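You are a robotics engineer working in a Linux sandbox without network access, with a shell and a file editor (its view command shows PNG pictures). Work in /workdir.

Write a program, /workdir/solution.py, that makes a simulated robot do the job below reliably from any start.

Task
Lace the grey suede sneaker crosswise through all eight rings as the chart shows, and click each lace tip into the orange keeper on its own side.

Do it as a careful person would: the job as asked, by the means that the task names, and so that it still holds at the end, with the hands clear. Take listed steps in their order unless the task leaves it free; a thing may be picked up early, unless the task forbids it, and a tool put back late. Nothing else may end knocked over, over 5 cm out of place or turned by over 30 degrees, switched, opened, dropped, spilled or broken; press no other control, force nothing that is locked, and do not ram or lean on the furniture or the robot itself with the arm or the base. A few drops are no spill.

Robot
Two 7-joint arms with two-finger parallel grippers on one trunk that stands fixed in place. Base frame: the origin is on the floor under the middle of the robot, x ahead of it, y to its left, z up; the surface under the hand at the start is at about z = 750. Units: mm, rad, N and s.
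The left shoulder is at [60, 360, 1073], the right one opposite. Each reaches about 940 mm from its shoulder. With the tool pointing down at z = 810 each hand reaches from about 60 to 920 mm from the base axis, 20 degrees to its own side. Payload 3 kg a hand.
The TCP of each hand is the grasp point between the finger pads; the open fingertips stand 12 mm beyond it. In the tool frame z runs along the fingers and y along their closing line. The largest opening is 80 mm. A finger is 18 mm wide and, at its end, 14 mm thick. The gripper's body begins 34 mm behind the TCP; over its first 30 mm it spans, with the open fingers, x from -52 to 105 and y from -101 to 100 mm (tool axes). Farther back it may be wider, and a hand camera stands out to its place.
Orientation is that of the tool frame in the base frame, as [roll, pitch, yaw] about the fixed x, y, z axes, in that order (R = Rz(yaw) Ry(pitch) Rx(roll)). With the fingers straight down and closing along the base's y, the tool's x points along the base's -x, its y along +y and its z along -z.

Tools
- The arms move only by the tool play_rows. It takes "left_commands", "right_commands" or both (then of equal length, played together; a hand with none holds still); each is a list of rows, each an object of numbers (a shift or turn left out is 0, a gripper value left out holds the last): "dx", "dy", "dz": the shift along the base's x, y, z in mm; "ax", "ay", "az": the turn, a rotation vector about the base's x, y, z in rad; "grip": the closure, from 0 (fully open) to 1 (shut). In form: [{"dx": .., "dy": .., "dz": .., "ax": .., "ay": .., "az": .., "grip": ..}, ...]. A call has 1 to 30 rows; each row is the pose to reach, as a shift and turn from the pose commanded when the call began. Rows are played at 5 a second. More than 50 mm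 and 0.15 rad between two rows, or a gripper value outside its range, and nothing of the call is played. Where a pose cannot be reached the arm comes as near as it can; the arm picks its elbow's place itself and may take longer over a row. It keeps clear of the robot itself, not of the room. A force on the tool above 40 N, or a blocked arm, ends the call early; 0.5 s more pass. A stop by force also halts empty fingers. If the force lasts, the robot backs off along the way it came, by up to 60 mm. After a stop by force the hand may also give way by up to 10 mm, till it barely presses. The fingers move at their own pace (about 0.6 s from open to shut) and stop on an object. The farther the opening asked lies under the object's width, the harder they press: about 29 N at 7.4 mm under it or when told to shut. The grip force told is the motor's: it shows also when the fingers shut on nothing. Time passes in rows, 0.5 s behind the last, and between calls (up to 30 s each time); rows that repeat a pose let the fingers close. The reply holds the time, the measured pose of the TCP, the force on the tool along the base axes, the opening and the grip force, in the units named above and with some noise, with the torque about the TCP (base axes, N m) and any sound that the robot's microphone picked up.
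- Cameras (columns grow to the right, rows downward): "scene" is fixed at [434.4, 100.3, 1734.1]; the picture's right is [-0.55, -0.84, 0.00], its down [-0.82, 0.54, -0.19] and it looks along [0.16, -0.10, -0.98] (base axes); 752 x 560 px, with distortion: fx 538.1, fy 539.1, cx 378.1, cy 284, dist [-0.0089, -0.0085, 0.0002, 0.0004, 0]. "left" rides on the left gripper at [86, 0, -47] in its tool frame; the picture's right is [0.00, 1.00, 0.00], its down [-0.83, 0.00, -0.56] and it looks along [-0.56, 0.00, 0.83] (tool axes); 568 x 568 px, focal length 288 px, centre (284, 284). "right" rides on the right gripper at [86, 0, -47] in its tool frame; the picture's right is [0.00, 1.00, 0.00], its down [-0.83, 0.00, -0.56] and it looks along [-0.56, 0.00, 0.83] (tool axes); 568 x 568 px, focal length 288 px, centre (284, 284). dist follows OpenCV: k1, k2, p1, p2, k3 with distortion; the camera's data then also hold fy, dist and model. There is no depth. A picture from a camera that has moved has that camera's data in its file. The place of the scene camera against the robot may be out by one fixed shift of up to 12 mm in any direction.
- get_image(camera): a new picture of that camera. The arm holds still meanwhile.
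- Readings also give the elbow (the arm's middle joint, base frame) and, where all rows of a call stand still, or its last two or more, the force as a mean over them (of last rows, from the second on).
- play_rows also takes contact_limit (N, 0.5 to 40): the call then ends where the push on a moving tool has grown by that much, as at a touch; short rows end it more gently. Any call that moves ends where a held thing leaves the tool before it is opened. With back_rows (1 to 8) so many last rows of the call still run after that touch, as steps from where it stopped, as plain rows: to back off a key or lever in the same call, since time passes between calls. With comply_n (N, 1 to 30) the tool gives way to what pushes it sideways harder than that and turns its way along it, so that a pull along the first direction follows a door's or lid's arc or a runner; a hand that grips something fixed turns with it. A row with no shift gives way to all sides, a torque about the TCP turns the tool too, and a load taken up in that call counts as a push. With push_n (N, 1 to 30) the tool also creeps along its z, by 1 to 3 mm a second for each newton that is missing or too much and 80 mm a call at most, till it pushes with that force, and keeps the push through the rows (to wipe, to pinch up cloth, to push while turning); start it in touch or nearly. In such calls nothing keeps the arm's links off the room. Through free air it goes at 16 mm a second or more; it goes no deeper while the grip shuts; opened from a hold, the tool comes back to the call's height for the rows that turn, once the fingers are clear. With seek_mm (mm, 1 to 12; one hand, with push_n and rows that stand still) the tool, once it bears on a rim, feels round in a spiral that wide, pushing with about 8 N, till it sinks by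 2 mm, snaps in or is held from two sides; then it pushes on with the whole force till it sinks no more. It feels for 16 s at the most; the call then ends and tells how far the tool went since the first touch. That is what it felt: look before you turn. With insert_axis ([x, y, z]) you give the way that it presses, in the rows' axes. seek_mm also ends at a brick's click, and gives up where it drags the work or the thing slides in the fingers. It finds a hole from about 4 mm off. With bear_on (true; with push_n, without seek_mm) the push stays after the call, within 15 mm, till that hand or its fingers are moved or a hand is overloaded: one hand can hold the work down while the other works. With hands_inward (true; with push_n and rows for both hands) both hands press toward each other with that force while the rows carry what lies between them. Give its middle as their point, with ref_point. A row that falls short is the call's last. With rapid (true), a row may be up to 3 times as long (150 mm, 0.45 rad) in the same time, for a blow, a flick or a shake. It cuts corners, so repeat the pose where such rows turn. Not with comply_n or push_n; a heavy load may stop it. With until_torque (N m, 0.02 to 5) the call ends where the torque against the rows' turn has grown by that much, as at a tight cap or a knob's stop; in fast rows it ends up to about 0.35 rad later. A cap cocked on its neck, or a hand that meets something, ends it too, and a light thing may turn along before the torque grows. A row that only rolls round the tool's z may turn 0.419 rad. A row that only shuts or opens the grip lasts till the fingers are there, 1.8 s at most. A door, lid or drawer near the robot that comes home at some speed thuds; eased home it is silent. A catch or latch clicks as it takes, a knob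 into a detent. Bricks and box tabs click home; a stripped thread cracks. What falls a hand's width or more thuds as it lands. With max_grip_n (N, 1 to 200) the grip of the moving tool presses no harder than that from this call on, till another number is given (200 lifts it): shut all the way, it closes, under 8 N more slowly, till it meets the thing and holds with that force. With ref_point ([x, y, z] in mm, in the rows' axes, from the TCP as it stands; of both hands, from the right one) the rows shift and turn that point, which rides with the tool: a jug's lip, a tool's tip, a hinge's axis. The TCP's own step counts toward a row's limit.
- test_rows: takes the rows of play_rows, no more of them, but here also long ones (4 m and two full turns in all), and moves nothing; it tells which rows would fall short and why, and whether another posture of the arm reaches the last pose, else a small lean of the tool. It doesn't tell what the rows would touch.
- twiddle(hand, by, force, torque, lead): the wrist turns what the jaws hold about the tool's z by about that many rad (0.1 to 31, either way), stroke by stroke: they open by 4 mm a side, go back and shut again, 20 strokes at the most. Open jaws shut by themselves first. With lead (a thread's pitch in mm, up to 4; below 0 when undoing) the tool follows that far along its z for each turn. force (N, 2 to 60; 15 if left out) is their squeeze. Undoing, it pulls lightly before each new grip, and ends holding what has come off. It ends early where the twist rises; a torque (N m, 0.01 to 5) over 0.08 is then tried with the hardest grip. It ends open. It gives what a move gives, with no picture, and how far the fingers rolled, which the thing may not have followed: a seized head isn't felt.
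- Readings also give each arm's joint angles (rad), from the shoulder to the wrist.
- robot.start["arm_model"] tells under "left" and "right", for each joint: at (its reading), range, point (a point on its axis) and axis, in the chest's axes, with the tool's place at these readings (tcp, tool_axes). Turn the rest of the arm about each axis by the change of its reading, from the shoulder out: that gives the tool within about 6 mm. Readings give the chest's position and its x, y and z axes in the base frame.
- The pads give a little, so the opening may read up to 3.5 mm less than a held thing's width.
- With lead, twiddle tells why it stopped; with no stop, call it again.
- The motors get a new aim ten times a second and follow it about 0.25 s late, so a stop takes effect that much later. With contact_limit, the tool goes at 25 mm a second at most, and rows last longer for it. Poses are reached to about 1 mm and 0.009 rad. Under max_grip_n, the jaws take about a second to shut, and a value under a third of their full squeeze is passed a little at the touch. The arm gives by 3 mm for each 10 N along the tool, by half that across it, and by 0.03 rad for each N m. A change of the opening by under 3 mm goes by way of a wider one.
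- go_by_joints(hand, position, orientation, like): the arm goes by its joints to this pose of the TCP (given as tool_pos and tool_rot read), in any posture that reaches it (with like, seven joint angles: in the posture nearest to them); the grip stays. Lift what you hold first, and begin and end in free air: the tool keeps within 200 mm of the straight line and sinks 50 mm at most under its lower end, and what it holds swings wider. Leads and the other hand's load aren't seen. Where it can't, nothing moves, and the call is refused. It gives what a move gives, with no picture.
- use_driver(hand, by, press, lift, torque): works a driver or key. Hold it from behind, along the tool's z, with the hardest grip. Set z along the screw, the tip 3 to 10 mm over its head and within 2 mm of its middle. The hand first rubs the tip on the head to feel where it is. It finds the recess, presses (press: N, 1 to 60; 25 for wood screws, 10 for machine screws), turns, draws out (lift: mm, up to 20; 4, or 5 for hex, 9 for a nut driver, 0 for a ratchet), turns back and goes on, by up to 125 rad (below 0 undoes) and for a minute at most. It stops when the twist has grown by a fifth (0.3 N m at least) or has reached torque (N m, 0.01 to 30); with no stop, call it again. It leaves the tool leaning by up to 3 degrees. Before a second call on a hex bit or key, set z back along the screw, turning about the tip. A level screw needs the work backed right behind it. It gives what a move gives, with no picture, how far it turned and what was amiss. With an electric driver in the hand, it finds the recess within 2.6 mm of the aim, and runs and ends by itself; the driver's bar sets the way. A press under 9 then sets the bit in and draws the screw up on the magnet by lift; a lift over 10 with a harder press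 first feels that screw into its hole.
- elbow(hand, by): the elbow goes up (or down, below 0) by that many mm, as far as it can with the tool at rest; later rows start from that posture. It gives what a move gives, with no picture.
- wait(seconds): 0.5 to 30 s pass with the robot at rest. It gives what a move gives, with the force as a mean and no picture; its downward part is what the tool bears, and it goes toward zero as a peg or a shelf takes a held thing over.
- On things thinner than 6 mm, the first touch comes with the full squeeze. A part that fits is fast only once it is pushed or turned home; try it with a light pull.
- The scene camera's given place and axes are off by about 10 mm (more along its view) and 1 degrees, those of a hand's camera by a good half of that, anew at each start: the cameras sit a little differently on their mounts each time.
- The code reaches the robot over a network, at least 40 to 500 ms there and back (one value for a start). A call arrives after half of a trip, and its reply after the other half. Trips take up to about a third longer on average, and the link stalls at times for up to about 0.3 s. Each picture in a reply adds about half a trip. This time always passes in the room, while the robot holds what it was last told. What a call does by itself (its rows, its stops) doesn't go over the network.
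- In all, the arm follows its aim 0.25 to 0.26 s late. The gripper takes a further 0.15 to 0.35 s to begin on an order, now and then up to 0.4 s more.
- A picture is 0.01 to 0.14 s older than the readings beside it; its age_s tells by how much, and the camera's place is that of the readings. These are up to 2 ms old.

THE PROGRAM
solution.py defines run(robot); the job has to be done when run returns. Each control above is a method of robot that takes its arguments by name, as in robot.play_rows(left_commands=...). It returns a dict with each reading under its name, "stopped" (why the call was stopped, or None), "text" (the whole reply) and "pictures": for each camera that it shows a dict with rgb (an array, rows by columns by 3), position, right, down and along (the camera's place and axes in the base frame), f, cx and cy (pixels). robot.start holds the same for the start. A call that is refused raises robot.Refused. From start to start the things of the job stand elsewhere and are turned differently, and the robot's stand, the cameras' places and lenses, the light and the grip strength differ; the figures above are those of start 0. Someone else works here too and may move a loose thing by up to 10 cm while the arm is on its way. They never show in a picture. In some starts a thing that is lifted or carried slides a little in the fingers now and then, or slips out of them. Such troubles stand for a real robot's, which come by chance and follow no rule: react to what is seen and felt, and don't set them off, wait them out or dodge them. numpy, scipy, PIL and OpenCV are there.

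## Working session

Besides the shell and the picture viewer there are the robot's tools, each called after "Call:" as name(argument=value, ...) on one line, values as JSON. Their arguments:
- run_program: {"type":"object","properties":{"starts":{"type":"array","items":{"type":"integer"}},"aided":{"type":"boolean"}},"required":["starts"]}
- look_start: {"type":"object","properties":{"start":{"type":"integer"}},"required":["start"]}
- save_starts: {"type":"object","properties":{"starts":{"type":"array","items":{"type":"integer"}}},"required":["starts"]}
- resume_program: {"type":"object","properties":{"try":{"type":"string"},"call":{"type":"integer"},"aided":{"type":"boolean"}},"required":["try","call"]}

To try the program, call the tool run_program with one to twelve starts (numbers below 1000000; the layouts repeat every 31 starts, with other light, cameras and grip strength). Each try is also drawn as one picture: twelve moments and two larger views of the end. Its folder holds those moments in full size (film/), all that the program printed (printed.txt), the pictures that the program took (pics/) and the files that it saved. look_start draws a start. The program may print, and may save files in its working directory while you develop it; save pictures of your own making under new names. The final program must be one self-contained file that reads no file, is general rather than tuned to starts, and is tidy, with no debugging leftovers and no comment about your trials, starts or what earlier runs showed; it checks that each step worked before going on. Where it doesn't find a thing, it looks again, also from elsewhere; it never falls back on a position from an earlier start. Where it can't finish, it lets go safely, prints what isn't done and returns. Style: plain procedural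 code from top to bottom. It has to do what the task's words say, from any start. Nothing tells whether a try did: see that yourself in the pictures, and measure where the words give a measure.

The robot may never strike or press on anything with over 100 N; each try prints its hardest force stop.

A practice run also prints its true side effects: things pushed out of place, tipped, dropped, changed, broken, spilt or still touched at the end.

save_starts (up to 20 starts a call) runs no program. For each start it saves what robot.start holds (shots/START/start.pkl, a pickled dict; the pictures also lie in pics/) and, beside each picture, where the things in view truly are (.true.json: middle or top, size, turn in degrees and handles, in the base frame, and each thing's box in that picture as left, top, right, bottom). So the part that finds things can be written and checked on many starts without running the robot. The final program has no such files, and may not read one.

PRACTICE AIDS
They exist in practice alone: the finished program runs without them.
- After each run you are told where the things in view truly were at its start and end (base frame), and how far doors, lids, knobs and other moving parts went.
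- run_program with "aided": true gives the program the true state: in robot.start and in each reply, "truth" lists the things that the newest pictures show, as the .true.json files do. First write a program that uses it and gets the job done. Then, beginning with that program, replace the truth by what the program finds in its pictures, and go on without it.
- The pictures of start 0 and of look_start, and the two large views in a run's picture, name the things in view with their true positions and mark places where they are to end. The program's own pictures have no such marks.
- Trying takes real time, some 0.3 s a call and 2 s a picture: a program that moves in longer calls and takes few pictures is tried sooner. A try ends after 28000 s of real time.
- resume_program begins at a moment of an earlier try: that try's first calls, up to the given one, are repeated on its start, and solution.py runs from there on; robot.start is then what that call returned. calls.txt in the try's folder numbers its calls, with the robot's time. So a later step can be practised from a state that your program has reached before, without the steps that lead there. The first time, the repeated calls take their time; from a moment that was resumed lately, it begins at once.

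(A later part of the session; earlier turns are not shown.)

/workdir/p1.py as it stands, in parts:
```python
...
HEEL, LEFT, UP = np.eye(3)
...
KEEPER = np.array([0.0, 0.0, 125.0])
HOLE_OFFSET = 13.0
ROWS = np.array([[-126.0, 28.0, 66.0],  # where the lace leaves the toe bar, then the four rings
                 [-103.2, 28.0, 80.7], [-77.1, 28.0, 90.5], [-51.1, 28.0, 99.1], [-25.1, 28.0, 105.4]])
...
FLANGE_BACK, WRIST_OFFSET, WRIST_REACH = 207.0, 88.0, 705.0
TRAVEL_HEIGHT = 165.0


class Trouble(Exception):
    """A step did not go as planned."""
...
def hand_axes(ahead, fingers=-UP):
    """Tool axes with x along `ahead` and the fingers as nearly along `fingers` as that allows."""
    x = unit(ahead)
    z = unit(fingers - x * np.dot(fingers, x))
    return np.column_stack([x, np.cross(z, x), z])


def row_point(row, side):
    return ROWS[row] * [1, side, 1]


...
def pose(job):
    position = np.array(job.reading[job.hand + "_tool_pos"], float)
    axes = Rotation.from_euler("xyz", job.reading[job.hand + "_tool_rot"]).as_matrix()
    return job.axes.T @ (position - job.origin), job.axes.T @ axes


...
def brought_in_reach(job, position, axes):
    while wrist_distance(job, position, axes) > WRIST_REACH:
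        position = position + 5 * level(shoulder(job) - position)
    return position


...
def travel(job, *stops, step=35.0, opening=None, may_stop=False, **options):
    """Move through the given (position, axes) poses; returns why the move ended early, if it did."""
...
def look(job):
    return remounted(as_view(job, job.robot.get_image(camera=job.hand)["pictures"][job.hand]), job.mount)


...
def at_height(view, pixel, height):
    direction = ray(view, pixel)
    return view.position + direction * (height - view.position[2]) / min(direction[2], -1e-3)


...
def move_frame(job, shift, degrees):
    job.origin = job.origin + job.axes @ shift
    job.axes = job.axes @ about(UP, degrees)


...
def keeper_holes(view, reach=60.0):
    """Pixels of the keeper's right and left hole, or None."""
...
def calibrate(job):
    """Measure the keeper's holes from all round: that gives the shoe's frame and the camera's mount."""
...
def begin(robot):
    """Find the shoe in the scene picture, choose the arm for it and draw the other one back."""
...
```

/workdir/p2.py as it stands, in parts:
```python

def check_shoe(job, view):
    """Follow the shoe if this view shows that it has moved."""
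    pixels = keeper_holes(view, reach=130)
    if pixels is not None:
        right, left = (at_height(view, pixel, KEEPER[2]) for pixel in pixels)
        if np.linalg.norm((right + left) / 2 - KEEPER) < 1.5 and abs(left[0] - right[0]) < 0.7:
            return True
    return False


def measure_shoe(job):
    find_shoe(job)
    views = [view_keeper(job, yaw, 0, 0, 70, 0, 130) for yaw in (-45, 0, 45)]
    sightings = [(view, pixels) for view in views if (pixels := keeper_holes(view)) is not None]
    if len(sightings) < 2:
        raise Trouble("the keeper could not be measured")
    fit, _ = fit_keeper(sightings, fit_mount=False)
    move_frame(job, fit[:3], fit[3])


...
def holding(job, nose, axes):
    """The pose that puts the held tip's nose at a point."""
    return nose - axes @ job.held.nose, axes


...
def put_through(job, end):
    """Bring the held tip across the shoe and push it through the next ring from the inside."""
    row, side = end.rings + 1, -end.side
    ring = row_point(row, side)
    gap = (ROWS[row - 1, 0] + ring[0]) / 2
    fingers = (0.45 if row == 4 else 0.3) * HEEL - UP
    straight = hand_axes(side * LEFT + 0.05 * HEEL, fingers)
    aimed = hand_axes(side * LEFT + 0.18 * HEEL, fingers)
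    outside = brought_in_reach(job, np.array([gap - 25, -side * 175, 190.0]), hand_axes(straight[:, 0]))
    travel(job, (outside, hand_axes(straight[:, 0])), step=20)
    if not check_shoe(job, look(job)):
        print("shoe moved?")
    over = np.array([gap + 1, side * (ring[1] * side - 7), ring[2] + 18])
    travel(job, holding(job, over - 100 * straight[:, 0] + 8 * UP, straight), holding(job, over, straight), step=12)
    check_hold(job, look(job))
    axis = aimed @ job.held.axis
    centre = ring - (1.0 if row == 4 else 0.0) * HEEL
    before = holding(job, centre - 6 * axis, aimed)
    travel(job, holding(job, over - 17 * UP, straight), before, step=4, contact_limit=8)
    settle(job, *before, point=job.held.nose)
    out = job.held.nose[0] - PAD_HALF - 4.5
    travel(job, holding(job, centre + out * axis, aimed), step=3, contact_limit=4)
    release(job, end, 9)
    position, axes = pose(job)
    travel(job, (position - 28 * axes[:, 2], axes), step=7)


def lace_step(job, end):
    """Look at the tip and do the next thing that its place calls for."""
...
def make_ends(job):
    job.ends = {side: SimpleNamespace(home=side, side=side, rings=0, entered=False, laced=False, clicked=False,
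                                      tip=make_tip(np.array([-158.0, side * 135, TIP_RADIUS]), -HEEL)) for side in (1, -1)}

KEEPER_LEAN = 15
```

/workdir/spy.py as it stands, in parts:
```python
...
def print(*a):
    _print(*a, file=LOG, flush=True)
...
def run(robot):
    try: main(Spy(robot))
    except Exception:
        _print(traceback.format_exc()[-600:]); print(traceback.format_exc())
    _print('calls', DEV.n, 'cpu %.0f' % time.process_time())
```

```bash
cd /workdir; python3 - <<'E'
import re
s=open('p2.py').read()
s=s.replace("\nKEEPER_LEAN = 15","")
old=s[s.index("def check_shoe"):s.index("def measure_shoe")]
new='''def follow_shoe(job, view):
    """Put the frame back on the shoe if this view shows that it has shifted; returns by how much."""
    pixels = keeper_holes(view, reach=130)
    if pixels is None:
        raise Trouble("the keeper is not where it was")
    right, left = (at_height(view, pixel, KEEPER[2]) for pixel in pixels)
    shift, turn = (right + left) / 2 - KEEPER, np.arctan2(right[0] - left[0], left[1] - right[1])
    moved = max(np.linalg.norm(shift), np.linalg.norm(shift + turn * ROWS[1, 0] * LEFT))
    print("   shoe", shift, "%.2f" % np.degrees(turn), "%.1f" % moved)
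    if moved > 1.5:
        move_frame(job, shift, np.degrees(turn))
    return moved


'''
s=s.replace(old,new)
old=s[s.index("    outside = brought_in_reach"):s.index("    over = np.array([gap + 1")]
new='''    across = hand_axes(straight[:, 0])
    outside = brought_in_reach(job, np.array([gap - 10, -side * 150, 215.0]), across)
    travel(job, (outside, across), step=20)
    for _ in range(3):
        travel(job, (np.array([max(gap, -85), -side * 60, 205.0]), across), step=15)
        if follow_shoe(job, look(job)) < 6:
            break
'''
s=s.replace(old,new)
s=s.replace("holding(job, over - 100 * straight[:, 0] + 8 * UP, straight)","holding(job, over - 60 * straight[:, 0] + 12 * UP, straight)")
open('p2.py','w').write(s)
s=open('p1.py').read()
s=s.replace("TRAVEL_HEIGHT = 165.0\n","TRAVEL_HEIGHT = 165.0\nKEEPER_LEAN = 15.0\n").replace("HOLE_OFFSET = 13.0\n","HOLE_OFFSET, HOLE_DEPTH = 13.0, 10.0\n")
open('p1.py','w').write(s)
E
cat > x2.py <<'E'


def main(robot):
    job = begin(robot); calibrate(job); make_ends(job)
    for side in (1, -1):
        end = job.ends[side]
        for _ in range(16):
            lace_step(job, end)
            if end.laced: break
E
cat >> spy.py <<'E'
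_draw_slack = draw_slack
def draw_slack(job, end, *a):
    r = _draw_slack(job, end, *a); p, R = pose(job)
    print('   DRAWN', end.rings, 'len %.0f' % np.linalg.norm(p + R @ job.held.rear - row_point(end.rings, end.side)))
    job.robot.wait(seconds=1.5); job.robot.get_image(camera='scene'); return r
E
cat p1.py p2.py x2.py spy.py > solution.py; python3 -c "import ast;ast.parse(open('solution.py').read())"
```

```text
(no output)
```

Call:
run_program(starts=[0,7,21,9], aided=true)

```text
start 0: the program ran to its end; ended at 50 s after 33 calls; force stops 0; side effects: grey shoe is still touched; lace tip left is still touched; picture: runs/012_start0/film.png
truly, at the start (base frame, mm): white shoelace middle [752.0, 16.0, 757.0]; brass lace tip middle [714.0, 116.0, 753.0], turned -153.0 degrees; white shoelace middle [534.0, -96.0, 757.0]; brass lace tip middle [474.0, -7.0, 753.0], turned -153.0 degrees; grey suede sneaker middle [639.0, -31.0, 812.0], turned -153.0 degrees; lacing chart middle [812.0, -266.0, 892.0], turned -125.0 degrees
truly, at the end (base frame, mm): white shoelace middle [699.0, 34.0, 767.0]; brass lace tip middle [601.0, 30.0, 835.0], turned -60.0 degrees; white shoelace middle [534.0, -96.0, 757.0]; grey suede sneaker middle [639.0, -31.0, 812.0], turned -153.0 degrees; brown card box lid flap middle [884.0, 254.0, 751.0], turned to 0.0 degrees (shut 90.0, open 0.0); lacing chart middle [812.0, -266.0, 892.0], turned -125.0 degrees; brown card box right lid wing middle [875.0, 387.0, 751.0], turned to 0.0 degrees (shut 90.0, open 0.0); brown card box lid middle [948.0, 318.0, 751.0], turned to 0.0 degrees (shut 90.0, open 0.0)
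truly, parts that move: brown card box lid flap turns from 90 (shut) to 0 (open) degrees: 0 at the start, 0 to 0 on the way, 0 at the end; brown card box lid turns from 90 (shut) to 0 (open) degrees: 0 at the start, 0 to 0 on the way, 0 at the end; brown card box right lid wing turns from 90 (shut) to 0 (open) degrees: 0 at the start, 0 to 0 on the way, 0 at the end; brown card box left lid wing turns from 90 (shut) to 0 (open) degrees: 0 at the start, 0 to 0 on the way, 0 at the end; brown card box back wall turns from 90 (shut) to 0 (open) degrees: -0 at the start, -0 to -0 on the way, -0 at the end; brown card box left back ear turns from 90 (shut) to 0 (open) degrees: 0 at the start, 0 to 0 on the way, 0 at the end; brown card box right back ear turns from 90 (shut) to 0 (open) degrees: 0 at the start, 0 to 0 on the way, 0 at the end
  File "solution.py", line 836, in lace_step
    return put_through(job, end)
  File "solution.py", line 807, in put_through
    travel(job, holding(job, over - 17 * UP, straight), before, step=4, contact_limit=8)
    ~~~~~~^^^^^^^^^^^^^^^^^^^^^^^^^^^^^^^^^^^^^^^^^^^^^^^^^^^^^^^^^^^^^^^^^^^^^^^^^^^^^^
  File "solution.py", line 178, in travel
    raise Trouble(f"the arm was stopped: {stopped}")
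<run_path>.Trouble: the arm was stopped: stopped in row 7 (left hand): the force on the tool changed by as much as was asked; the commanded pose now lies on the row's line, as far along as the tool got

calls 33 cpu 1

start 7: the program ran to its end; ended at 147 s after 93 calls; force stops 0; side effects: lace tip left is still touched; picture: runs/012_start7/film.png
truly, at the start (base frame, mm): white shoelace middle [712.0, -110.0, 757.0]; brass lace tip middle [637.0, -34.0, 753.0], turned -129.0 degrees; white shoelace middle [559.0, -302.0, 757.0]; brass lace tip middle [468.0, -245.0, 753.0], turned -129.0 degrees; grey suede sneaker middle [628.0, -200.0, 812.0], turned -129.0 degrees
truly, at the end (base frame, mm): white shoelace middle [577.0, -173.0, 783.0]; brass lace tip middle [570.0, -203.0, 847.0], turned 152.0 degrees; white shoelace middle [553.0, -313.0, 757.0]; grey suede sneaker middle [603.0, -226.0, 812.0], turned -114.0 degrees; lacing chart middle [875.0, -382.0, 892.0], turned -147.0 degrees
truly, parts that move: brown card box lid flap turns from 90 (shut) to 0 (open) degrees: 0 at the start, 0 to 0 on the way, 0 at the end; brown card box right lid wing turns from 90 (shut) to 0 (open) degrees: 0 at the start, 0 to 0 on the way, 0 at the end; brown card box lid turns from 90 (shut) to 0 (open) degrees: 0 at the start, 0 to 0 on the way, 0 at the end; brown card box left lid wing turns from 90 (shut) to 0 (open) degrees: 0 at the start, 0 to 0 on the way, 0 at the end
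^^^^^^^^^^
  File "solution.py", line 836, in lace_step
    return put_through(job, end)
  File "solution.py", line 810, in put_through
    travel(job, holding(job, centre + out * axis, aimed), step=3, contact_limit=4)
    ~~~~~~^^^^^^^^^^^^^^^^^^^^^^^^^^^^^^^^^^^^^^^^^^^^^^^^^^^^^^^^^^^^^^^^^^^^^^^^
  File "solution.py", line 178, in travel
    raise Trouble(f"the arm was stopped: {stopped}")
<run_path>.Trouble: the arm was stopped: stopped in row 2 (right hand): the force on the tool changed by as much as was asked; the commanded pose now lies on the row's line, as far along as the tool got

calls 93 cpu 2

start 21: the program ran to its end; ended at 889 s after 419 calls; force stops 0; side effects: none; picture: runs/012_start21/film.png
truly, at the start (base frame, mm): white shoelace middle [787.0, 132.0, 757.0]; brass lace tip middle [691.0, 179.0, 753.0], turned -110.0 degrees; white shoelace middle [705.0, -99.0, 757.0]; brass lace tip middle [600.0, -75.0, 753.0], turned -110.0 degrees; grey suede sneaker middle [737.0, 20.0, 812.0], turned -110.0 degrees; lacing chart middle [926.0, -256.0, 892.0], turned -142.0 degrees
truly, at the end (base frame, mm): white shoelace middle [683.0, 53.0, 803.0]; brass lace tip middle [673.0, -41.0, 791.0], turned 108.0 degrees; white shoelace middle [716.0, 72.0, 804.0]; brass lace tip middle [725.0, 295.0, 753.0], turned 147.0 degrees; grey suede sneaker middle [728.0, 4.0, 812.0], turned -102.0 degrees; brown card box lid flap middle [990.0, 290.0, 751.0], turned to 0.0 degrees (shut 90.0, open 0.0); brown card box right lid wing middle [981.0, 423.0, 751.0], turned to 0.0 degrees (shut 90.0, open 0.0); brown card box lid middle [1054.0, 354.0, 751.0], turned to 0.0 degrees (shut 90.0, open 0.0)
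truly, parts that move: brown card box lid flap turns from 90 (shut) to 0 (open) degrees: 0 at the start, 0 to 0 on the way, 0 at the end; brown card box right lid wing turns from 90 (shut) to 0 (open) degrees: 0 at the start, 0 to 0 on the way, 0 at the end; brown card box lid turns from 90 (shut) to 0 (open) degrees: 0 at the start, 0 to 0 on the way, 0 at the end; brown card box left lid wing turns from 90 (shut) to 0 (open) degrees: 0 at the start, 0 to 0 on the way, 0 at the end; brown card box right back ear turns from 90 (shut) to 0 (open) degrees: 0 at the start, 0 to 0 on the way, 0 at the end; brown card box back wall turns from 90 (shut) to 0 (open) degrees: -0 at the start, -0 to -0 on the way, -0 at the end; brown card box left back ear turns from 90 (shut) to 0 (open) degrees: 0 at the start, 0 to 0 on the way, 0 at the end; brown card box left side turns from 90 (shut) to 0 (open) degrees: 0 at the start, 0 to 0 on the way, 0 at the end
.py", line 908, in run
    try: main(Spy(robot))
         ~~~~^^^^^^^^^^^^
  File "solution.py", line 852, in main
    lace_step(job, end)
    ~~~~~~~~~^^^^^^^^^^
  File "solution.py", line 826, in lace_step
    return shift_tip(job, end, upright=False)
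  File "solution.py", line 713, in shift_tip
    position, axes, opening = plan_any_grasp(job, end.tip)
                              ~~~~~~~~~~~~~~^^^^^^^^^^^^^^
  File "solution.py", line 627, in plan_any_grasp
    raise Trouble("a lace tip lies where the hand cannot take it")
<run_path>.Trouble: a lace tip lies where the hand cannot take it

calls 419 cpu 7

start 9: the program ran to its end; ended at 149 s after 91 calls; force stops 0; side effects: none; picture: runs/012_start9/film.png
truly, at the start (base frame, mm): white shoelace middle [793.0, 112.0, 757.0]; brass lace tip middle [716.0, 186.0, 753.0], turned -127.0 degrees; white shoelace middle [645.0, -84.0, 757.0]; brass lace tip middle [552.0, -29.0, 753.0], turned -127.0 degrees; grey suede sneaker middle [711.0, 20.0, 812.0], turned -127.0 degrees
truly, at the end (base frame, mm): white shoelace middle [725.0, 94.0, 772.0]; brass lace tip middle [609.0, 26.0, 769.0], turned -93.0 degrees; white shoelace middle [644.0, -83.0, 757.0]; brass lace tip middle [552.0, -29.0, 753.0], turned -127.0 degrees; grey suede sneaker middle [711.0, 20.0, 812.0], turned -127.0 degrees; lacing chart middle [949.0, -189.0, 892.0], turned -131.0 degrees; brown card box lid flap middle [954.0, 325.0, 751.0], turned to 0.0 degrees (shut 90.0, open 0.0)
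truly, parts that move: brown card box lid flap turns from 90 (shut) to 0 (open) degrees: 0 at the start, 0 to 0 on the way, 0 at the end; brown card box right lid wing turns from 90 (shut) to 0 (open) degrees: 0 at the start, 0 to 0 on the way, 0 at the end; brown card box lid turns from 90 (shut) to 0 (open) degrees: 0 at the start, 0 to 0 on the way, 0 at the end; brown card box left lid wing turns from 90 (shut) to 0 (open) degrees: 0 at the start, 0 to 0 on the way, 0 at the end; brown card box back wall turns from 90 (shut) to 0 (open) degrees: -0 at the start, -0 to -0 on the way, -0 at the end; brown card box right back ear turns from 90 (shut) to 0 (open) degrees: 0 at the start, 0 to 0 on the way, 0 at the end; brown card box left back ear turns from 90 (shut) to 0 (open) degrees: 0 at the start, 0 to 0 on the way, 0 at the end; brown card box front wall turns from 90 (shut) to 0 (open) degrees: -0 at the start, -0 to -0 on the way, -0 at the end
ion.py", line 908, in run
    try: main(Spy(robot))
         ~~~~^^^^^^^^^^^^
  File "solution.py", line 852, in main
    lace_step(job, end)
    ~~~~~~~~~^^^^^^^^^^
  File "solution.py", line 818, in lace_step
    tip = find_tip(job, end)
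  File "solution.py", line 903, in find_tip
    t = _find_tip(job, end); print('   TIP', end.home, 'rings', end.rings, 'nose', t.nose, 'mid', t.middle, 'axis', (t.axis * 100).round(), 'len %.1f' % t.length); return t
  File "solution.py", line 553, in find_tip
    raise Trouble("a lace tip is not to be seen")
<run_path>.Trouble: a lace tip is not to be seen

calls 91 cpu 2
```

```bash
cd /workdir; sed -i 's/_print(traceback.format_exc()\[-600:\]); print/_print(traceback.format_exc()[-120:]); print/' spy.py; sed -n '18,200p' runs/012_start21/log.txt | grep -v 'settle<' | cut -c1-170 | sed 's/<lace_step//'
```

```text
18 t33 tips_near<find_tip<find_tip p [-113.6  104.8   98.2] az 180 F [ 0.  -0.1 -0.2] w 29.6 q7 0.03  
19 PIC tips_near<find_tip<find_tip [([-140.0, 136.0, 2.0], 90), ([-140.0, -134.0, 2.0], 90)]
20 t35 tips_near<find_tip<find_tip p [-115.6  164.4  100. ] az 180 F [-0.3 -0.7 -0.6] w 29.6 q7 -0.06  
21 PIC tips_near<find_tip<find_tip [([-140.0, 136.0, 2.0], 90), ([-140.0, -134.0, 2.0], 90)]
   TIP 1 rings 0 nose [-157.1  135.1    1.9] mid [-139.1  135.1    1.9] axis [-100.    0.   -0.] len 35.3
22 t38 grip_tip<grip_tip p [-121.8  134.7   28.3] az 156 F [0.7 0.1 0. ] w 20.5 q7 -0.38  
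   settled [0.3 0.3 0.3] [ 0.1 -0.1  0.1]
24 t41 grip_tip<grip_tip p [-121.3  135.1   12.2] az 156 F [-0.4 -0.  -0.6] w 20.5 q7 -0.38  
25 t42 grip_tip<grip_tip p [-121.2  135.2   13.5] az 156 F [ 1.6 -0.3 -0.2] w 20.5 q7 -0.38  
26 t45 grip_tip<grip_tip p [-121.2  135.2   13.5] az 156 F [ 0.4 -0.2  0.4] w 4.8 q7 -0.38  
27 t46 grip_tip<grip_tip p [-121.2  135.2   13.5] az 156 F [-0.5  0.1 -0.1] w 4.4 q7 -0.38  
   HELD [35.8 -0.  11.6] [100.  -0.  -0.]
28 t49 lace_step p [-121.   135.6  140. ] az 156 F [-0.8  0.6  0.2] w 4.4 q7 -0.40  
29 t53 put_through p [-124.7  149.9  214.1] az -88 F [ 0.3 -1.3 -0.6] w 4.4 q7 1.47  
30 t56 put_through p [-85.6  59.8 205.3] az -87 F [-0.6  0.2 -0.6] w 4.4 q7 1.62  
31 PIC put_through [([-84.0, 40.0, 194.0], 90), ([-140.0, -134.0, 2.0], 90)]
   shoe [-0.  0.  0.] 0.03 0.0
32 t60 put_through p [-118.3   15.2  109.8] az -87 F [-0.5 -0.1 -0.7] w 4.4 q7 1.70  
33 PIC put_through [([-114.0, -4.0, 99.0], 90), ([-140.0, -134.0, 2.0], 90)]
hold [ 2.1  0.2 -0.7] -0.8965811965811966 cost 0.5
34 t63 put_through p [-115.    13.4   92.8] az -80 F [ 0.2 -0.2 -0.6] w 4.4 q7 1.84  
   settled [-0.6 -0.2 -0.2] [ 0.   0.4 -0.2]
37 t68 put_through p [-108.5  -14.4   93.3] az -80 F [ 0.5 -0.4  0.3] w 4.4 q7 1.83  
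38 t70 set_opening<release<put_through p [-108.6  -14.2   93.2] az -80 F [-0.2  0.   0.2] w 8.3 q7 1.83  
39 t72 put_through p [-115.8  -17.1  119.7] az -80 F [ 0.9  0.5 -0.4] w 8.3 q7 1.85  
40 t74 tips_near<find_tip<find_tip p [-79.   -2.8 131.8] az -78 F [-0.5 -0.4 -0.1] w 8.3 q7 1.79  
41 PIC tips_near<find_tip<find_tip [([-102.0, -34.0, 74.0], 62), ([-140.0, -134.0, 2.0], 90)]
42 t76 tips_near<find_tip<find_tip p [-134.5  -15.4  130.4] az -78 F [ 0.1 -0.1 -0.7] w 8.3 q7 1.81  
43 PIC tips_near<find_tip<find_tip [([-102.0, -34.0, 74.0], 62), ([-140.0, -134.0, 2.0], 90)]
   TIP 1 rings 0 nose [-97.5 -50.6  66.2] mid [-101.5  -35.3   74.6] axis [ 23. -85. -47.] len 35.8
44 t78 free_spot<draw_out p [ -76.5 -134.3  224.1] az -90 F [-0.7  0.8  0.7] w 8.3 q7 1.81  
45 PIC free_spot<draw_out [([-102.0, -34.0, 74.0], 62), ([-140.0, -134.0, 2.0], 90)]
46 t81 grip_tip<grip_tip<draw_out p [-100.2  -53.    89.8] az -75 F [-0.6  0.6  0.8] w 13.3 q7 1.94  
   settled [-0.4  0.6 -0.2] [-0.2  0.1  0.1]
48 t85 grip_tip<grip_tip<draw_out p [-100.2  -50.5   78.2] az -75 F [-1.  -0.1 -0.2] w 13.3 q7 1.95 stopped in row 9 (left hand): the force on the tool changed by as much
49 t88 grip_tip<grip_tip<draw_out p [-100.2  -50.4   78.2] az -75 F [-0.2 -0.2  0.3] w 4.4 q7 1.95  
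50 t89 grip_tip<grip_tip<draw_out p [-100.2  -50.4   78.2] az -75 F [ 0.2  0.4 -0.6] w 4.0 q7 1.95  
   HELD [ 4.4  0.  11.5] [98.  0. 19.]
51 t92 draw_out p [-95.7 -83.   82.6] az -75 F [-1.9  3.8  0.8] w 4.1 q7 1.96  
52 t96 lay_down<draw_out p [-120.5 -204.2   25.9] az -90 F [ 0.1  0.1 -0.1] w 4.1 q7 1.72  
53 t97 lay_down<draw_out p [-120.  -206.7   15.7] az -90 F [ 0.7  0.6 -1.7] w 4.1 q7 1.73  
54 t98 set_opening<release<lay_down p [-120.  -206.7   15.7] az -90 F [-1.3 -0.2  0.6] w 14.3 q7 1.73  
55 t100 lay_down<draw_out p [-119.7 -208.3   44.8] az -90 F [ 0.6 -0.8  0.4] w 14.3 q7 1.72  
56 t102 tips_near<find_tip<find_tip p [ -89.9 -166.5  100.2] az -90 F [ 0.1 -0.3 -0.1] w 14.3 q7 1.68  
57 PIC tips_near<find_tip<find_tip [([-120.0, -192.0, 6.0], 86), ([-140.0, -134.0, 2.0], 90)]
58 t104 tips_near<find_tip<find_tip p [-150.6 -167.3  100.4] az -90 F [-0.2 -0.5 -0.8] w 14.3 q7 1.67  
59 PIC tips_near<find_tip<find_tip [([-120.0, -192.0, 6.0], 86), ([-140.0, -134.0, 2.0], 90)]
   TIP 1 rings 0 nose [-118.9 -211.5    5.7] mid [-118.9 -193.5    6.7] axis [   0. -100.   -6.] len 35.2
60 t106 free_spot<shift_tip p [ -73.7 -134.7  223.2] az -90 F [-0.1  1.1 -0.1] w 14.3 q7 1.68  
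61 PIC free_spot<shift_tip [([-120.0, -192.0, 6.0], 86), ([-140.0, -134.0, 2.0], 90)]
62 t109 grip_tip<grip_tip<shift_tip p [-118.9 -201.5   28.6] az -90 F [-0.6 -0.6  0.1] w 12.5 q7 1.77  
   settled [-0.  -0.8 -0.1] [ 0.4 -0.2 -0.3]
64 t114 grip_tip<grip_tip<shift_tip p [-120.4 -200.2   12.2] az -90 F [ 0.4 -0.9 -0.2] w 12.5 q7 1.77  
65 t115 grip_tip<grip_tip<shift_tip p [-119.5 -199.3   12.3] az -90 F [ 0.7 -0.5  0.3] w 5.0 q7 1.76  
66 t117 grip_tip<grip_tip<shift_tip p [-119.5 -199.3   12.3] az -90 F [-0.6 -0.2  0.3] w 4.7 q7 1.76  
   HELD [12.5  0.   6. ] [100.   0.   1.]
67 t124 shift_tip p [-118.5 -200.3  165.3] az -90 F [-0.8 -0.3  0.7] w 4.3 q7 1.78  
68 t128 lay_down<shift_tip p [-165.8 -195.6   25.8] az -105 F [0.7 0.  0. ] w 4.3 q7 1.44  
69 t130 lay_down<shift_tip p [-166.5 -196.5   11.9] az -105 F [-0.   0.7 -0.5] w 4.3 q7 1.44  
70 t131 set_opening<release<lay_down p [-166.5 -196.6   11.9] az -105 F [-0.4 -0.4 -0.5] w 14.2 q7 1.44  
71 t133 lay_down<shift_tip p [-165.2 -197.6   44.8] az -105 F [ 0.1 -0.2 -0.1] w 14.2 q7 1.44  
72 t135 tips_near<find_tip<find_tip p [-131.1 -173.6  100.2] az -105 F [0.  0.  0.9] w 14.2 q7 1.43  
73 PIC tips_near<find_tip<find_tip [([-166.0, -187.0, 2.0], 90), ([-140.0, -134.0, 2.0], 90)]
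74 t137 tips_near<find_tip<find_tip p [-186.9 -160.   100.2] az -105 F [-0.1 -0.3  0.4] w 14.2 q7 1.41  
75 PIC tips_near<find_tip<find_tip [([-166.0, -187.0, 2.0], 90), ([-140.0, -134.0, 2.0], 90)]
   TIP 1 rings 1 nose [-168.  -206.5    2. ] mid [-165.2 -188.8    1.9] axis [-16. -99.   1.] len 35.2
76 t139 grip_tip<grip_tip p [-162.8 -170.9   25.6] az -99 F [-0.7 -0.2 -0.4] w 13.1 q7 1.48  
   settled [0.2 0.1 0.3] [ 0.   0.2 -0.1]
78 t142 grip_tip<grip_tip p [-161.4 -173.3   13.2] az -99 F [0.1 0.3 0.4] w 13.1 q7 1.49  
79 t144 grip_tip<grip_tip p [-161.5 -173.1   13.1] az -99 F [0.2 0.2 0.7] w 4.7 q7 1.49  
80 t146 grip_tip<grip_tip p [-161.5 -173.1   13.1] az -99 F [0.5 0.4 0.3] w 3.9 q7 1.49  
   HELD [34.   0.  11.2] [100.   0.  -0.]
81 t153 draw_slack<draw_slack p [-160.6 -169.5  159.8] az -99 F [-0.3 -0.4 -0.9] w 3.9 q7 1.54  
82 t160 draw_slack<draw_slack p [-150.9 -156.2  307.8] az -99 F [ 0.9  0.5 -0.3] w 3.9 q7 1.59  
83 t166 draw_slack<draw_slack p [-144.4 -139.4  457.8] az -99 F [-0.8 -0.3 -0.7] w 4.2 q7 1.62  
84 t173 draw_slack<draw_slack p [-133.5 -125.4  591.1] az -100 F [ 0.9 -0.  -0.4] w 4.2 q7 1.60  
   DRAWN 1 len 510
85 t175 draw_slack p [-133.5 -125.4  591.2] az -100 F [ 0.9 -0.5 -0.1] w 4.2 q7 1.60  
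86 PIC draw_slack [([-132.0, -140.0, 582.0], 95), ([-140.0, -134.0, 2.0], 90)]
draw 1 None
87 t181 put_through p [-106.9 -146.2  283.2] az 118 F [-0.2  0.5  0.2] w 4.2 q7 -0.86  
88 t183 put_through p [-100.3 -150.3  213.4] az 87 F [-0.1  0.1  0.2] w 4.2 q7 -1.37  
89 t186 put_through p [-84.4 -59.1 205.7] az 87 F [ 0.3 -0.2 -0.2] w 4.2 q7 -1.52  
90 PIC put_through [([-84.0, -46.0, 194.0], 90), ([-140.0, -134.0, 2.0], 90)]
   shoe [ -2.6 -11.8   0. ] 7.43 25.3
91 t187 put_through p [-84.7 -60.6 204.7] az 87 F [ 0.4  0.2 -0.3] w 4.2 q7 -1.36  
92 PIC put_through [([-84.0, -46.0, 193.0], 90), ([-152.0, -103.0, 2.0], 90)]
   shoe [ 0.2 -0.   0. ] 0.01 0.2
93 t192 put_through p [-94.6 -10.6 119.6] az 87 F [ 0.2 -0.5  1. ] w 4.2 q7 -1.42  
94 PIC put_through [([-91.0, 2.0, 109.0], 90), ([-152.0, -103.0, 2.0], 90)]
hold [-3.1 -0.4  1.7] 0.612095531587057 cost 1.1
95 t194 put_through p [-86.7 -10.   99.7] az 80 F [-0.6 -0.1 -0.3] w 4.2 q7 -1.57  
   settled [-0.4  0.2  0.4] [ 0.2 -0.  -0.1]
97 t198 put_through p [-82.3  15.2  99.1] az 80 F [ 0.1 -0.3 -0.3] w 4.2 q7 -1.61  
98 t200 set_opening<release<put_through p [-82.1  15.2  99.2] az 80 F [ 0.7 -0.5  0. ] w 8.5 q7 -1.64  
99 t201 put_through p [-90.   17.4 127.3] az 80 F [ 0.1 -0.3  0.4] w 8.5 q7 -1.63  
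100 t203 tips_near<find_tip<find_tip p [-111.8    7.6  136.7] az 80 F [ 0.3 -0.3  0.2] w 8.5 q7 -1.57  
101 PIC tips_near<find_tip<find_tip [([-77.0, 28.0, 87.0], 93), ([-152.0, -103.0, 2.0], 90)]
102 t205 tips_near<find_tip<find_tip p [-51.7  -3.  136.4] az 79 F [0.7 0.8 0.3] w 8.5 q7 -1.57  
103 PIC tips_near<find_tip<find_tip [([-77.0, 28.0, 87.0], 93), ([-152.0, -103.0, 2.0], 90)]
   TIP 1 rings 1 nose [-73.6  44.4  88.6] mid [-76.8  26.7  87.5] axis [18. 98.  7.] len 35.7
104 t208 free_spot<draw_out p [-73.9 136.2 227. ] az 90 F [ 0.4 -0.1 -0.5] w 8.5 q7 -1.58  
105 PIC free_spot<draw_out [([-77.0, 28.0, 87.0], 93), ([-152.0, -103.0, 2.0], 90)]
106 t211 grip_tip<grip_tip<draw_out p [-78.6  44.1 109.9] az 80 F [ 0.   0.7 -0.4] w 13.4 q7 -1.61  
   settled [-0.4  0.  -0.5] [ 0.3 -0.  -0.1]
108 t215 grip_tip<grip_tip<draw_out p [-75.2  44.6  94.8] az 80 F [ 0.2 -0.1  0.4] w 13.4 q7 -1.61  
109 t217 grip_tip<grip_tip<draw_out p [-75.2  44.6  94.8] az 80 F [-0.4  0.4 -0.5] w 4.1 q7 -1.61  
110 t219 grip_tip<grip_tip<draw_out p [-75.2  44.6  94.8] az 80 F [-0.1  0.3  0.1] w 3.7 q7 -1.61  
   HELD [-0.3 -0.   6.3] [100.  -0.  -0.]
111 t222 draw_out p [-71.6  79.9 100. ] az 80 F [-0.  -0.4  0.5] w 3.7 q7 -1.67  
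112 t225 lay_down<draw_out p [-119.8  156.3   25.3] az 105 F [ 0.3 -0.6 -0.3] w 3.7 q7 -1.43  
113 t227 lay_down<draw_out p [-119.3  160.5   12.9] az 105 F [ 0.2 -0.4  0.6] w 3.7 q7 -1.44  
114 t228 set_opening<release<lay_down p [-119.8  160.8   12.8] az 105 F [-0.8 -0.3  0.1] w 13.6 q7 -1.44  
115 t230 lay_down<draw_out p [-117.1  159.2   44. ] az 105 F [-0.1 -0.9  1.2] w 13.6 q7 -1.44  
116 t232 tips_near<find_tip<find_tip p [-138.   111.   100.3] az 105 F [ 0.5 -0.4  0.1] w 13.6 q7 -1.33  
117 PIC tips_near<find_tip<find_tip [([-120.0, 152.0, 2.0], 90), ([-152.0, -103.0, 2.0], 90)]
118 t234 tips_near<find_tip<find_tip p [-79.7 127.   98.9] az 105 F [-0.3  0.6 -0.1] w 13.6 q7 -1.36  
119 PIC tips_near<find_tip<find_tip [([-120.0, 152.0, 2.0], 90), ([-152.0, -103.0, 2.0], 90)]
   TIP 1 rings 1 nose [-125.8  168.     1.9] mid [-120.   151.     1.9] axis [-33.  95.   0.] len 35.7
120 t236 grip_tip<grip_tip p [-113.4  131.7   28.5] az 109 F [0.4 0.2 0.1] w 13.6 q7 -1.34  
   settled [-0.2  0.4 -0.1] [ 0.4  0.1 -0.1]
122 t240 grip_tip<grip_tip p [-114.4  136.    12.2] az 109 F [0.1 0.5 0.6] w 13.6 q7 -1.35  
123 t241 grip_tip<grip_tip p [-115.3  134.5   12.5] az 109 F [ 0.7 -0.1  0.5] w 13.6 q7 -1.35  
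124 t242 grip_tip<grip_tip p [-113.6  134.4   13.6] az 109 F [-0.2 -0.1 -0.5] w 13.6 q7 -1.35  
125 t243 grip_tip<grip_tip p [-113.5  134.4   13.8] az 109 F [0.9 0.8 0.2] w 13.6 q7 -1.34  
126 t244 grip_tip<grip_tip p [-114.8  134.4   11.9] az 109 F [-0.2 -0.5 -0.1] w 13.6 q7 -1.34  
127 t246 grip_tip<grip_tip p [-112.9  134.6   13.3] az 109 F [-0.1  0.2 -0.1] w 13.6 q7 -1.35  
128 t248 grip_tip<grip_tip p [-113.   134.6   13.2] az 109 F [ 0.1 -0.9 -0.2] w 5.1 q7 -1.35  
129 t249 grip_tip<grip_tip p [-113.   134.6   13.2] az 109 F [ 0.7 -0.7 -0.4] w 4.2 q7 -1.35  
   HELD [35.8 -0.  11.2] [100.  -0.  -0.]
130 t256 draw_slack<draw_slack p [-113.8  134.5  159.5] az 109 F [0.4 0.5 0.3] w 4.2 q7 -1.29  
131 t263 draw_slack<draw_slack p [-113.8  129.5  309.6] az 109 F [-0.   0.2 -0.2] w 4.2 q7 -1.23  
132 t270 draw_slack<draw_slack p [-113.7  127.2  456.3] az 109 F [0.2 0.  0.8] w 4.2 q7 -1.20  
133 t274 draw_slack<draw_slack p [-113.8  125.4  532.3] az 109 F [ 0.6 -0.1 -0.3] w 4.2 q7 -1.19  
   DRAWN 2 len 443
134 t276 draw_slack p [-113.7  125.4  532.3] az 109 F [0.2 0.6 0.8] w 4.2 q7 -1.19  
135 PIC draw_slack [([-118.0, 144.0, 520.0], 88), ([-152.0, -103.0, 2.0], 90)]
draw 2 None
136 t282 put_through p [-79.6 147.8 254.1] az -108 F [-0.2 -0.2  0.1] w 4.2 q7 1.10  
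137 t283 put_through p [-73.8 149.4 214.6] az -87 F [0.4 0.8 0.4] w 4.2 q7 1.42  
138 t286 put_through p [-64.8  59.8 206.1] az -87 F [-0.6 -0.2  0.5] w 4.2 q7 1.56  
139 PIC put_through [([-64.0, 41.0, 193.0], 90), ([-152.0, -103.0, 2.0], 90)]
   shoe [-0.  0.  0.] 0.02 0.0
140 t290 put_through p [-68.7  16.1 128. ] az -87 F [ 0.3  0.4 -0.1] w 4.2 q7 1.54  
141 PIC put_through [([-64.0, -2.0, 116.0], 90), ([-152.0, -103.0, 2.0], 90)]
hold [3.6 0.5 0.6] -0.967809364548495 cost 1.5
142 t293 put_through p [-62.6  13.9 109. ] az -80 F [-0.5  0.4 -0.7] w 4.2 q7 1.70  
   settled [0.4 0.2 0. ] [0.1 0.2 0. ]
144 t297 put_through p [-56.5 -14.7 110.7] az -80 F [ 0.4 -0.1  0.1] w 4.2 q7 1.75  
145 t298 set_opening<release<put_through p [-56.4 -14.6 110.8] az -80 F [ 0.6 -0.3 -0.1] w 8.4 q7 1.75  
146 t300 put_through p [-65.1 -15.6 137.1] az -80 F [-1.1  0.4 -1.5] w 8.4 q7 1.76  
147 t303 tips_near<find_tip<find_tip p [-16.6 -18.8 149.4] az -109 F [-0.4 -0.6  0. ] w 8.4 q7 1.36  
148 PIC tips_near<find_tip<find_tip [([-55.0, -46.0, 68.0], 35), ([-152.0, -103.0, 2.0], 90)]
149 t305 tips_near<find_tip<find_tip p [-70.5  -0.5 149.5] az -108 F [ 0.4 -0.3 -0.4] w 8.4 q7 1.27  
150 PIC tips_near<find_tip<find_tip [([-55.0, -46.0, 68.0], 35), ([-152.0, -103.0, 2.0], 90)]
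   TIP 1 rings 2 nose [-54.9 -58.5  53. ] mid [-54.2 -48.2  67.8] axis [ -4. -57. -82.] len 34.2
151 t311 free_spot<shift_tip p [-74.2 120.2 217.4] az 104 F [-0.6 -1.  -0.3] w 8.4 q7 -1.30  
152 t312 free_spot<shift_tip p [-74.6 136.4 225. ] az 90 F [ 0.   0.4 -0.7] w 8.4 q7 -1.55  
153 PIC free_spot<shift_tip [([-152.0, -103.0, 2.0], 90)]
154 t318 grip_tip<grip_tip<shift_tip p [-58.2 -27.6 177.4] az -126 F [-0.1 -1.5  0.7] w 12.5 q7 1.20  
155 t321 grip_tip<grip_tip<shift_tip p [-56.  -62.6  75.7] az -94 F [ 0.   0.  -0.3] w 12.5 q7 1.82  
   settled [ 0.  -0.6  0.6] [ 0.1 -0.4  0.2]
157 t324 grip_tip<grip_tip<shift_tip p [-54.5 -59.8  66.7] az -94 F [0.  0.  0.1] w 12.5 q7 1.83 stopped in row 8 (left hand): the force on the tool changed by as much as
158 t326 grip_tip<grip_tip<shift_tip p [-54.5 -59.7  66.7] az -94 F [ 0.3 -0.3 -0.2] w 5.1 q7 1.83  
159 t328 grip_tip<grip_tip<shift_tip p [-54.5 -59.8  66.7] az -94 F [ 0.5 -0.3 -0.1] w 4.6 q7 1.83  
   HELD [ 3.5  0.  13.3] [82.  0. 58.]
160 t332 shift_tip p [-56.  -57.9 165.1] az -94 F [ 0.5  0.2 -0.1] w 4.6 q7 1.80  
161 t338 lay_down<shift_tip p [-124.4  122.7  165.4] az 124 F [ 0.7 -0.7 -0.6] w 4.6 q7 -0.93  
162 t342 lay_down<shift_tip p [-137.2  164.6   28.3] az 105 F [-0.   0.6 -0.6] w 4.6 q7 -1.37  
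163 t343 lay_down<shift_tip p [-137.7  166.1   16.8] az 105 F [-0.  -0.4  0.2] w 4.6 q7 -1.38  
164 t344 set_opening<release<lay_down p [-137.7  166.1   16.8] az 105 F [-0.7 -0.6  0.5] w 13.5 q7 -1.38  
165 t346 lay_down<shift_tip p [-137.7  167.    46.2] az 105 F [-0.2  0.1  0.1] w 13.5 q7 -1.37  
```

View /workdir/runs/012_start21/film.png

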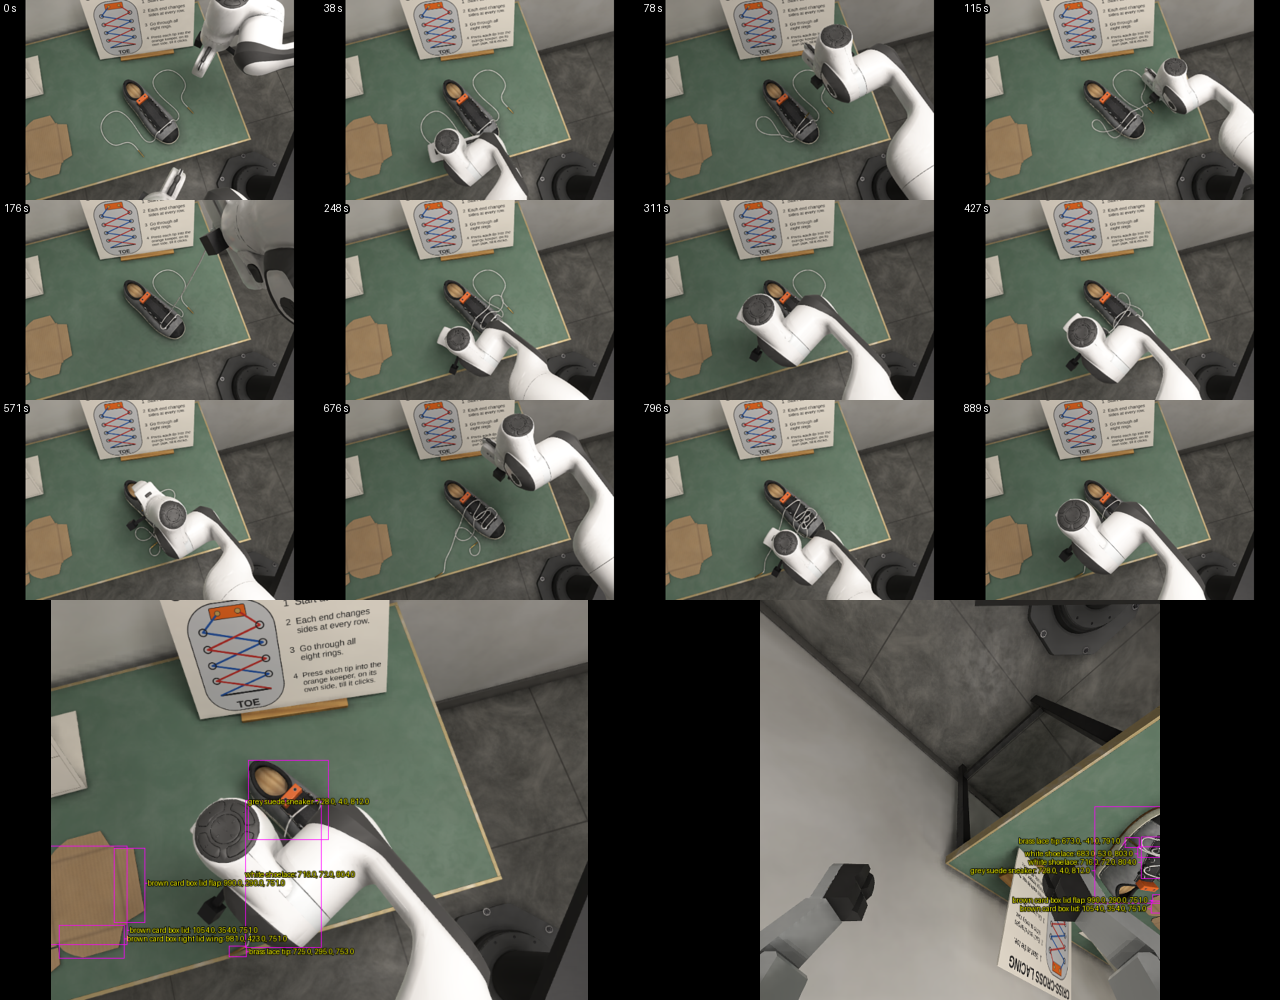

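```bash
cd /workdir; cat > brief.py <<'E'
import sys,re
run=sys.argv[1]; lo=int(sys.argv[2]) if len(sys.argv)>2 else 0; hi=int(sys.argv[3]) if len(sys.argv)>3 else 9999; full=len(sys.argv)>4
n=0; truth=''
for l in open(f'runs/{run}/log.txt'):
    l=re.sub(r'\s+',' ',l.strip()).replace('[ ','[').replace(' ]',']')
    m=re.match(r'(\d+) (\S+) (.*)',l)
    if m: n=int(m[1])
    if not lo<=n<=hi or l.startswith(('settled','File','~','^','Traceback','draw ')): continue
    if m and m[2]=='PIC':
        truth=l[l.find('['):].replace('.0','').replace(', ',' ')
        if full: print(n,'PIC',truth)
        continue
    if m:
        f=re.search(r'F \[(.*?)\]',l); F=max(abs(float(x)) for x in f[1].split())
        if not(full and 'settle<' not in l or F>2.2 or 'stopped' in l or 'heard' in l): continue
        l=re.sub(r'<lace_step|<find_tip|<grip_tip|<draw_slack| q7 \S+','',l); l=re.sub(r'stopped in row (\d+) \(\w+ hand\): (.{22}).*',r'STOP\1 \2',l)
        print(l[:150])
    else: print(n,l[:130], truth if l.startswith('TIP') and '-t' in sys.argv else '')
E
python3 brief.py 012_start21 166; for s in 0 7 9; do echo == $s; python3 brief.py 012_start$s; done
```

```text
179 TIP 1 rings 2 nose [-169.7 -102. 3.] mid [-151.8 -104.3 3.1] axis [-99. 13. -0.] len 34.8 
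184 t382 grip_tip<shift_tip p [-165.6 -104. 11.9] az -157 F [-0.7 -1.1 1.2] w 21.8 STOP11 the force on the tool 
186 HELD [3.5 0. 8.9] [100. 0. 0.] 
195 TIP 1 rings 2 nose [-98.2 189.3 2.7] mid [-98.4 171.3 2.6] axis [1. 100. 1.] len 35.3 
201 HELD [36.1 0. 10.9] [100. -0. -0.] 
205 DRAWN 2 len 442 
211 shoe [0.1 0. 0.] 0.05 0.2 
213 hold [2.7 0.3 -0.9] -0.8490566037735849 cost 0.7 
224 TIP 1 rings 2 nose [-49.2 -52.4 86.5] mid [-51.3 -36. 93.5] axis [12. -91. -39.] len 35.7 
231 HELD [5.2 0. 6.7] [99. 0. 11.] 
240 TIP 1 rings 2 nose [-88. -156.6 2.7] mid [-81.8 -139.6 2.4] axis [-34. -94. 2.] len 35.2 
246 HELD [34.6 0. 10.9] [100. 0. -1.] 
250 DRAWN 3 len 373 
256 shoe [-1.3 -0.4 0.] -0.15 1.3 
258 hold [-1.9 -0.3 -0.8] 1.031655844155844 cost 0.5 
271 TIP 1 rings 3 nose [-22.7 43.9 99.4] mid [-26.5 26.4 101.6] axis [21. 97. -12.] len 36.0 
279 HELD [-0.8 0. 5.9] [100. 0. 0.] 
288 TIP 1 rings 3 nose [-39.5 190.8 1.9] mid [-39.4 172.8 2.] axis [-0. 100. -0.] len 35.3 
295 HELD [35.6 0. 11.6] [100. 0. 0.] 
298 DRAWN 4 len 306 
303 t650 set_opening<release<lay_down p [-69.8 204.9 16.7] az 105 F [-0.2 0.4 2.3] w 14.4
314 TIP -1 rings 0 nose [-135.9 84.4 1.8] mid [-133.3 102.2 1.9] axis [-14. -99. -1.] len 36.1 
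321 t689 grip_tip<shift_tip p [-131.7 109.4 11.8] az 82 F [0.3 -1. 0.6] w 12.3 STOP11 the force on the tool 
323 HELD [-25.5 -0. 9.8] [-100. -0. -0.] 
333 TIP -1 rings 0 nose [-166.8 -157.1 2.1] mid [-162.1 -139.7 2.] axis [-26. -96. 1.] len 35.2 
338 HELD [35.1 0. 11.1] [100. -0. -1.] 
343 shoe [-1.1 -0.2 0.] -0.20 1.2 
345 hold [-1.7 -0.3 -0.2] 0.4264957264957265 cost 0.3 
346 t748 put_through p [-112.4 -9.9 90.7] az 79 F [-0.6 -3.2 -0.3] w 4.2
357 TIP -1 rings 0 nose [-99.5 48. 78.] mid [-103.3 30.4 78.5] axis [21. 98. -3.] len 35.4 
364 HELD [3.2 0. 8.2] [100. 0. -0.] 
373 TIP -1 rings 0 nose [-146.4 165.3 1.8] mid [-142.9 147.7 1.8] axis [-19. 98. 0.] len 35.4 
378 HELD [36.8 -0. 11.4] [100. -0. -1.] 
382 t824 draw_slack p [-134.5 124.9 483.2] az 101 F [0.6 -0.5 -1.8] w 4.2 STOP7 the force on the tool 
382 DRAWN 1 len 404 
388 shoe [-1.3 -0.1 0.] -0.39 1.4 
390 hold [0.6 -0.1 -2.] -0.9372909698996655 cost 0.2 
417 TIP -1 rings 1 nose [22.1 467.2 122.2] mid [12.5 452.5 118.3] axis [54. 82. 22.] len 30.2 
419 try: main(Spy(robot)) 
419 lace_step(job, end) 
419 return shift_tip(job, end, upright=False) 
419 position, axes, opening = plan_any_grasp(job, end.tip) 
419 raise Trouble("a lace tip lies where the hand cannot take it") 
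419 <run_path>.Trouble: a lace tip lies where the hand cannot take it 
419  
== 0
21 TIP 1 rings 0 nose [-157.5 134.5 2.3] mid [-139.5 134.6 2.3] axis [-100. -0. -0.] len 35.3 
26 HELD [35.7 0. 10.6] [100. -0. 1.] 
30 shoe [0. 0. 0.] -0.05 0.1 
32 hold [4. 0.7 3.5] -1.1661184210526316 cost 3.0 
33 t50 put_through p [-119.4 16.5 94.1] az -88 F [-0.5 -0.4 -1.] w 4.0 STOP7 the force on the tool 
33 try: main(Spy(robot)) 
33 lace_step(job, end) 
33 return put_through(job, end) 
33 travel(job, holding(job, over - 17 * UP, straight), before, step=4, contact_limit=8) 
33 raise Trouble(f"the arm was stopped: {stopped}") 
33 <run_path>.Trouble: the arm was stopped: stopped in row 7 (left hand): the force on the tool changed by as much as was asked; the  
33  
== 7
22 TIP 1 rings 0 nose [-157.4 134.7 2.3] mid [-139.4 134.8 2.3] axis [-100. -0. 0.] len 35.7 
27 HELD [35.8 0. 10.9] [100. -0. -1.] 
31 shoe [0. -0.3 0.] 0.01 0.3 
33 hold [0.7 0.1 0.4] -0.24678972712680577 cost 0.1 
47 TIP 1 rings 0 nose [-98.6 -52.3 73.9] mid [-101.9 -35. 77.3] axis [18. -96. -19.] len 35.3 
53 t78 grip_tip<draw_out p [-102.2 -49.7 80.1] az -79 F [0.6 0.1 0.9] w 4.9 STOP1 the held thing left th
54 HELD [4.4 0. 6.1] [100. 0. 0.] 
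55 t81 draw_out p [-99.8 -83.9 85.2] az -79 F [0.1 3.4 -0.9] w 4.8
63 TIP 1 rings 0 nose [-115.9 -202.7 -0.5] mid [-122.3 -185.9 -1.9] axis [36. -93. 7.] len 37.7 
67 t97 grip_tip p [-128.6 -169. 14.6] az -69 F [-0.8 -0.4 7.1] w 13.5
68 t98 grip_tip p [-128.6 -169.1 14.3] az -69 F [-1.3 -0.1 9.2] w 13.5
69 t99 grip_tip p [-128.3 -169.2 14.] az -69 F [-1.4 -0.1 13.7] w 13.3
70 t100 grip_tip p [-128.6 -169.3 13.9] az -69 F [-1.6 2.7 13.8] w 13.1
71 t101 grip_tip p [-128.6 -169.3 13.8] az -69 F [-1.3 1.8 14.8] w 13.1
72 t102 grip_tip p [-128.4 -169.3 13.8] az -69 F [-1.1 2.2 15.1] w 13.1
73 t103 grip_tip p [-128.4 -169.2 13.5] az -69 F [-1.3 0.9 19.5] w 13.3
74 t105 grip_tip p [-127.5 -170.3 12.7] az -69 F [0.8 -0.9 16.] w 4.5
75 t106 grip_tip p [-127.4 -170.1 12.7] az -69 F [0.2 -1.2 15.] w 4.1
75 HELD [34.4 0. 13.4] [100. -0. -7.] 
76 t107 draw_slack p [-128.6 -171.3 12.6] az -69 F [-0.9 -1.1 0.5] w 4.0 STOP2 the force on the tool 
76 DRAWN 1 len 167 
82 shoe [-3.6 -26.6 0.] 15.22 54.1 
86 shoe [0. 0.3 0.] -0.00 0.3 
90 hold [-2.3 -0.9 -7.9] 0.7781109445277361 cost 5.8 
92 t146 settle<settle<put_through p [-90. -8.7 107.2] az 80 F [0. -2.3 -0.1] w 4.0
93 t147 put_through p [-89.8 -8.3 107.3] az 80 F [-0.3 -0.6 0.6] w 4.0 STOP2 the force on the tool 
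93 try: main(Spy(robot)) 
93 lace_step(job, end) 
93 return put_through(job, end) 
93 travel(job, holding(job, centre + out * axis, aimed), step=3, contact_limit=4) 
93 raise Trouble(f"the arm was stopped: {stopped}") 
93 <run_path>.Trouble: the arm was stopped: stopped in row 2 (right hand): the force on the tool changed by as much as was asked; the 
93  
== 9
21 TIP 1 rings 0 nose [-157.2 135.4 2.4] mid [-139.2 135.4 2.2] axis [-100. -0. 1.] len 35.6 
32 HELD [35. -0. 10.] [100. -0. -1.] 
36 shoe [-0.2 0.1 0.] -0.02 0.3 
38 hold [3.8 0.4 -0.1] 0.42790697674418604 cost 1.5 
91 try: main(Spy(robot)) 
91 lace_step(job, end) 
91 tip = find_tip(job, end) 
91 t = _find_tip(job, end); print(' TIP', end.home, 'rings', end.rings, 'nose', t.nose, 'mid', t.middle, 'axis', (t.axis * 100).round 
91 raise Trouble("a lace tip is not to be seen") 
91 <run_path>.Trouble: a lace tip is not to be seen 
91  
```

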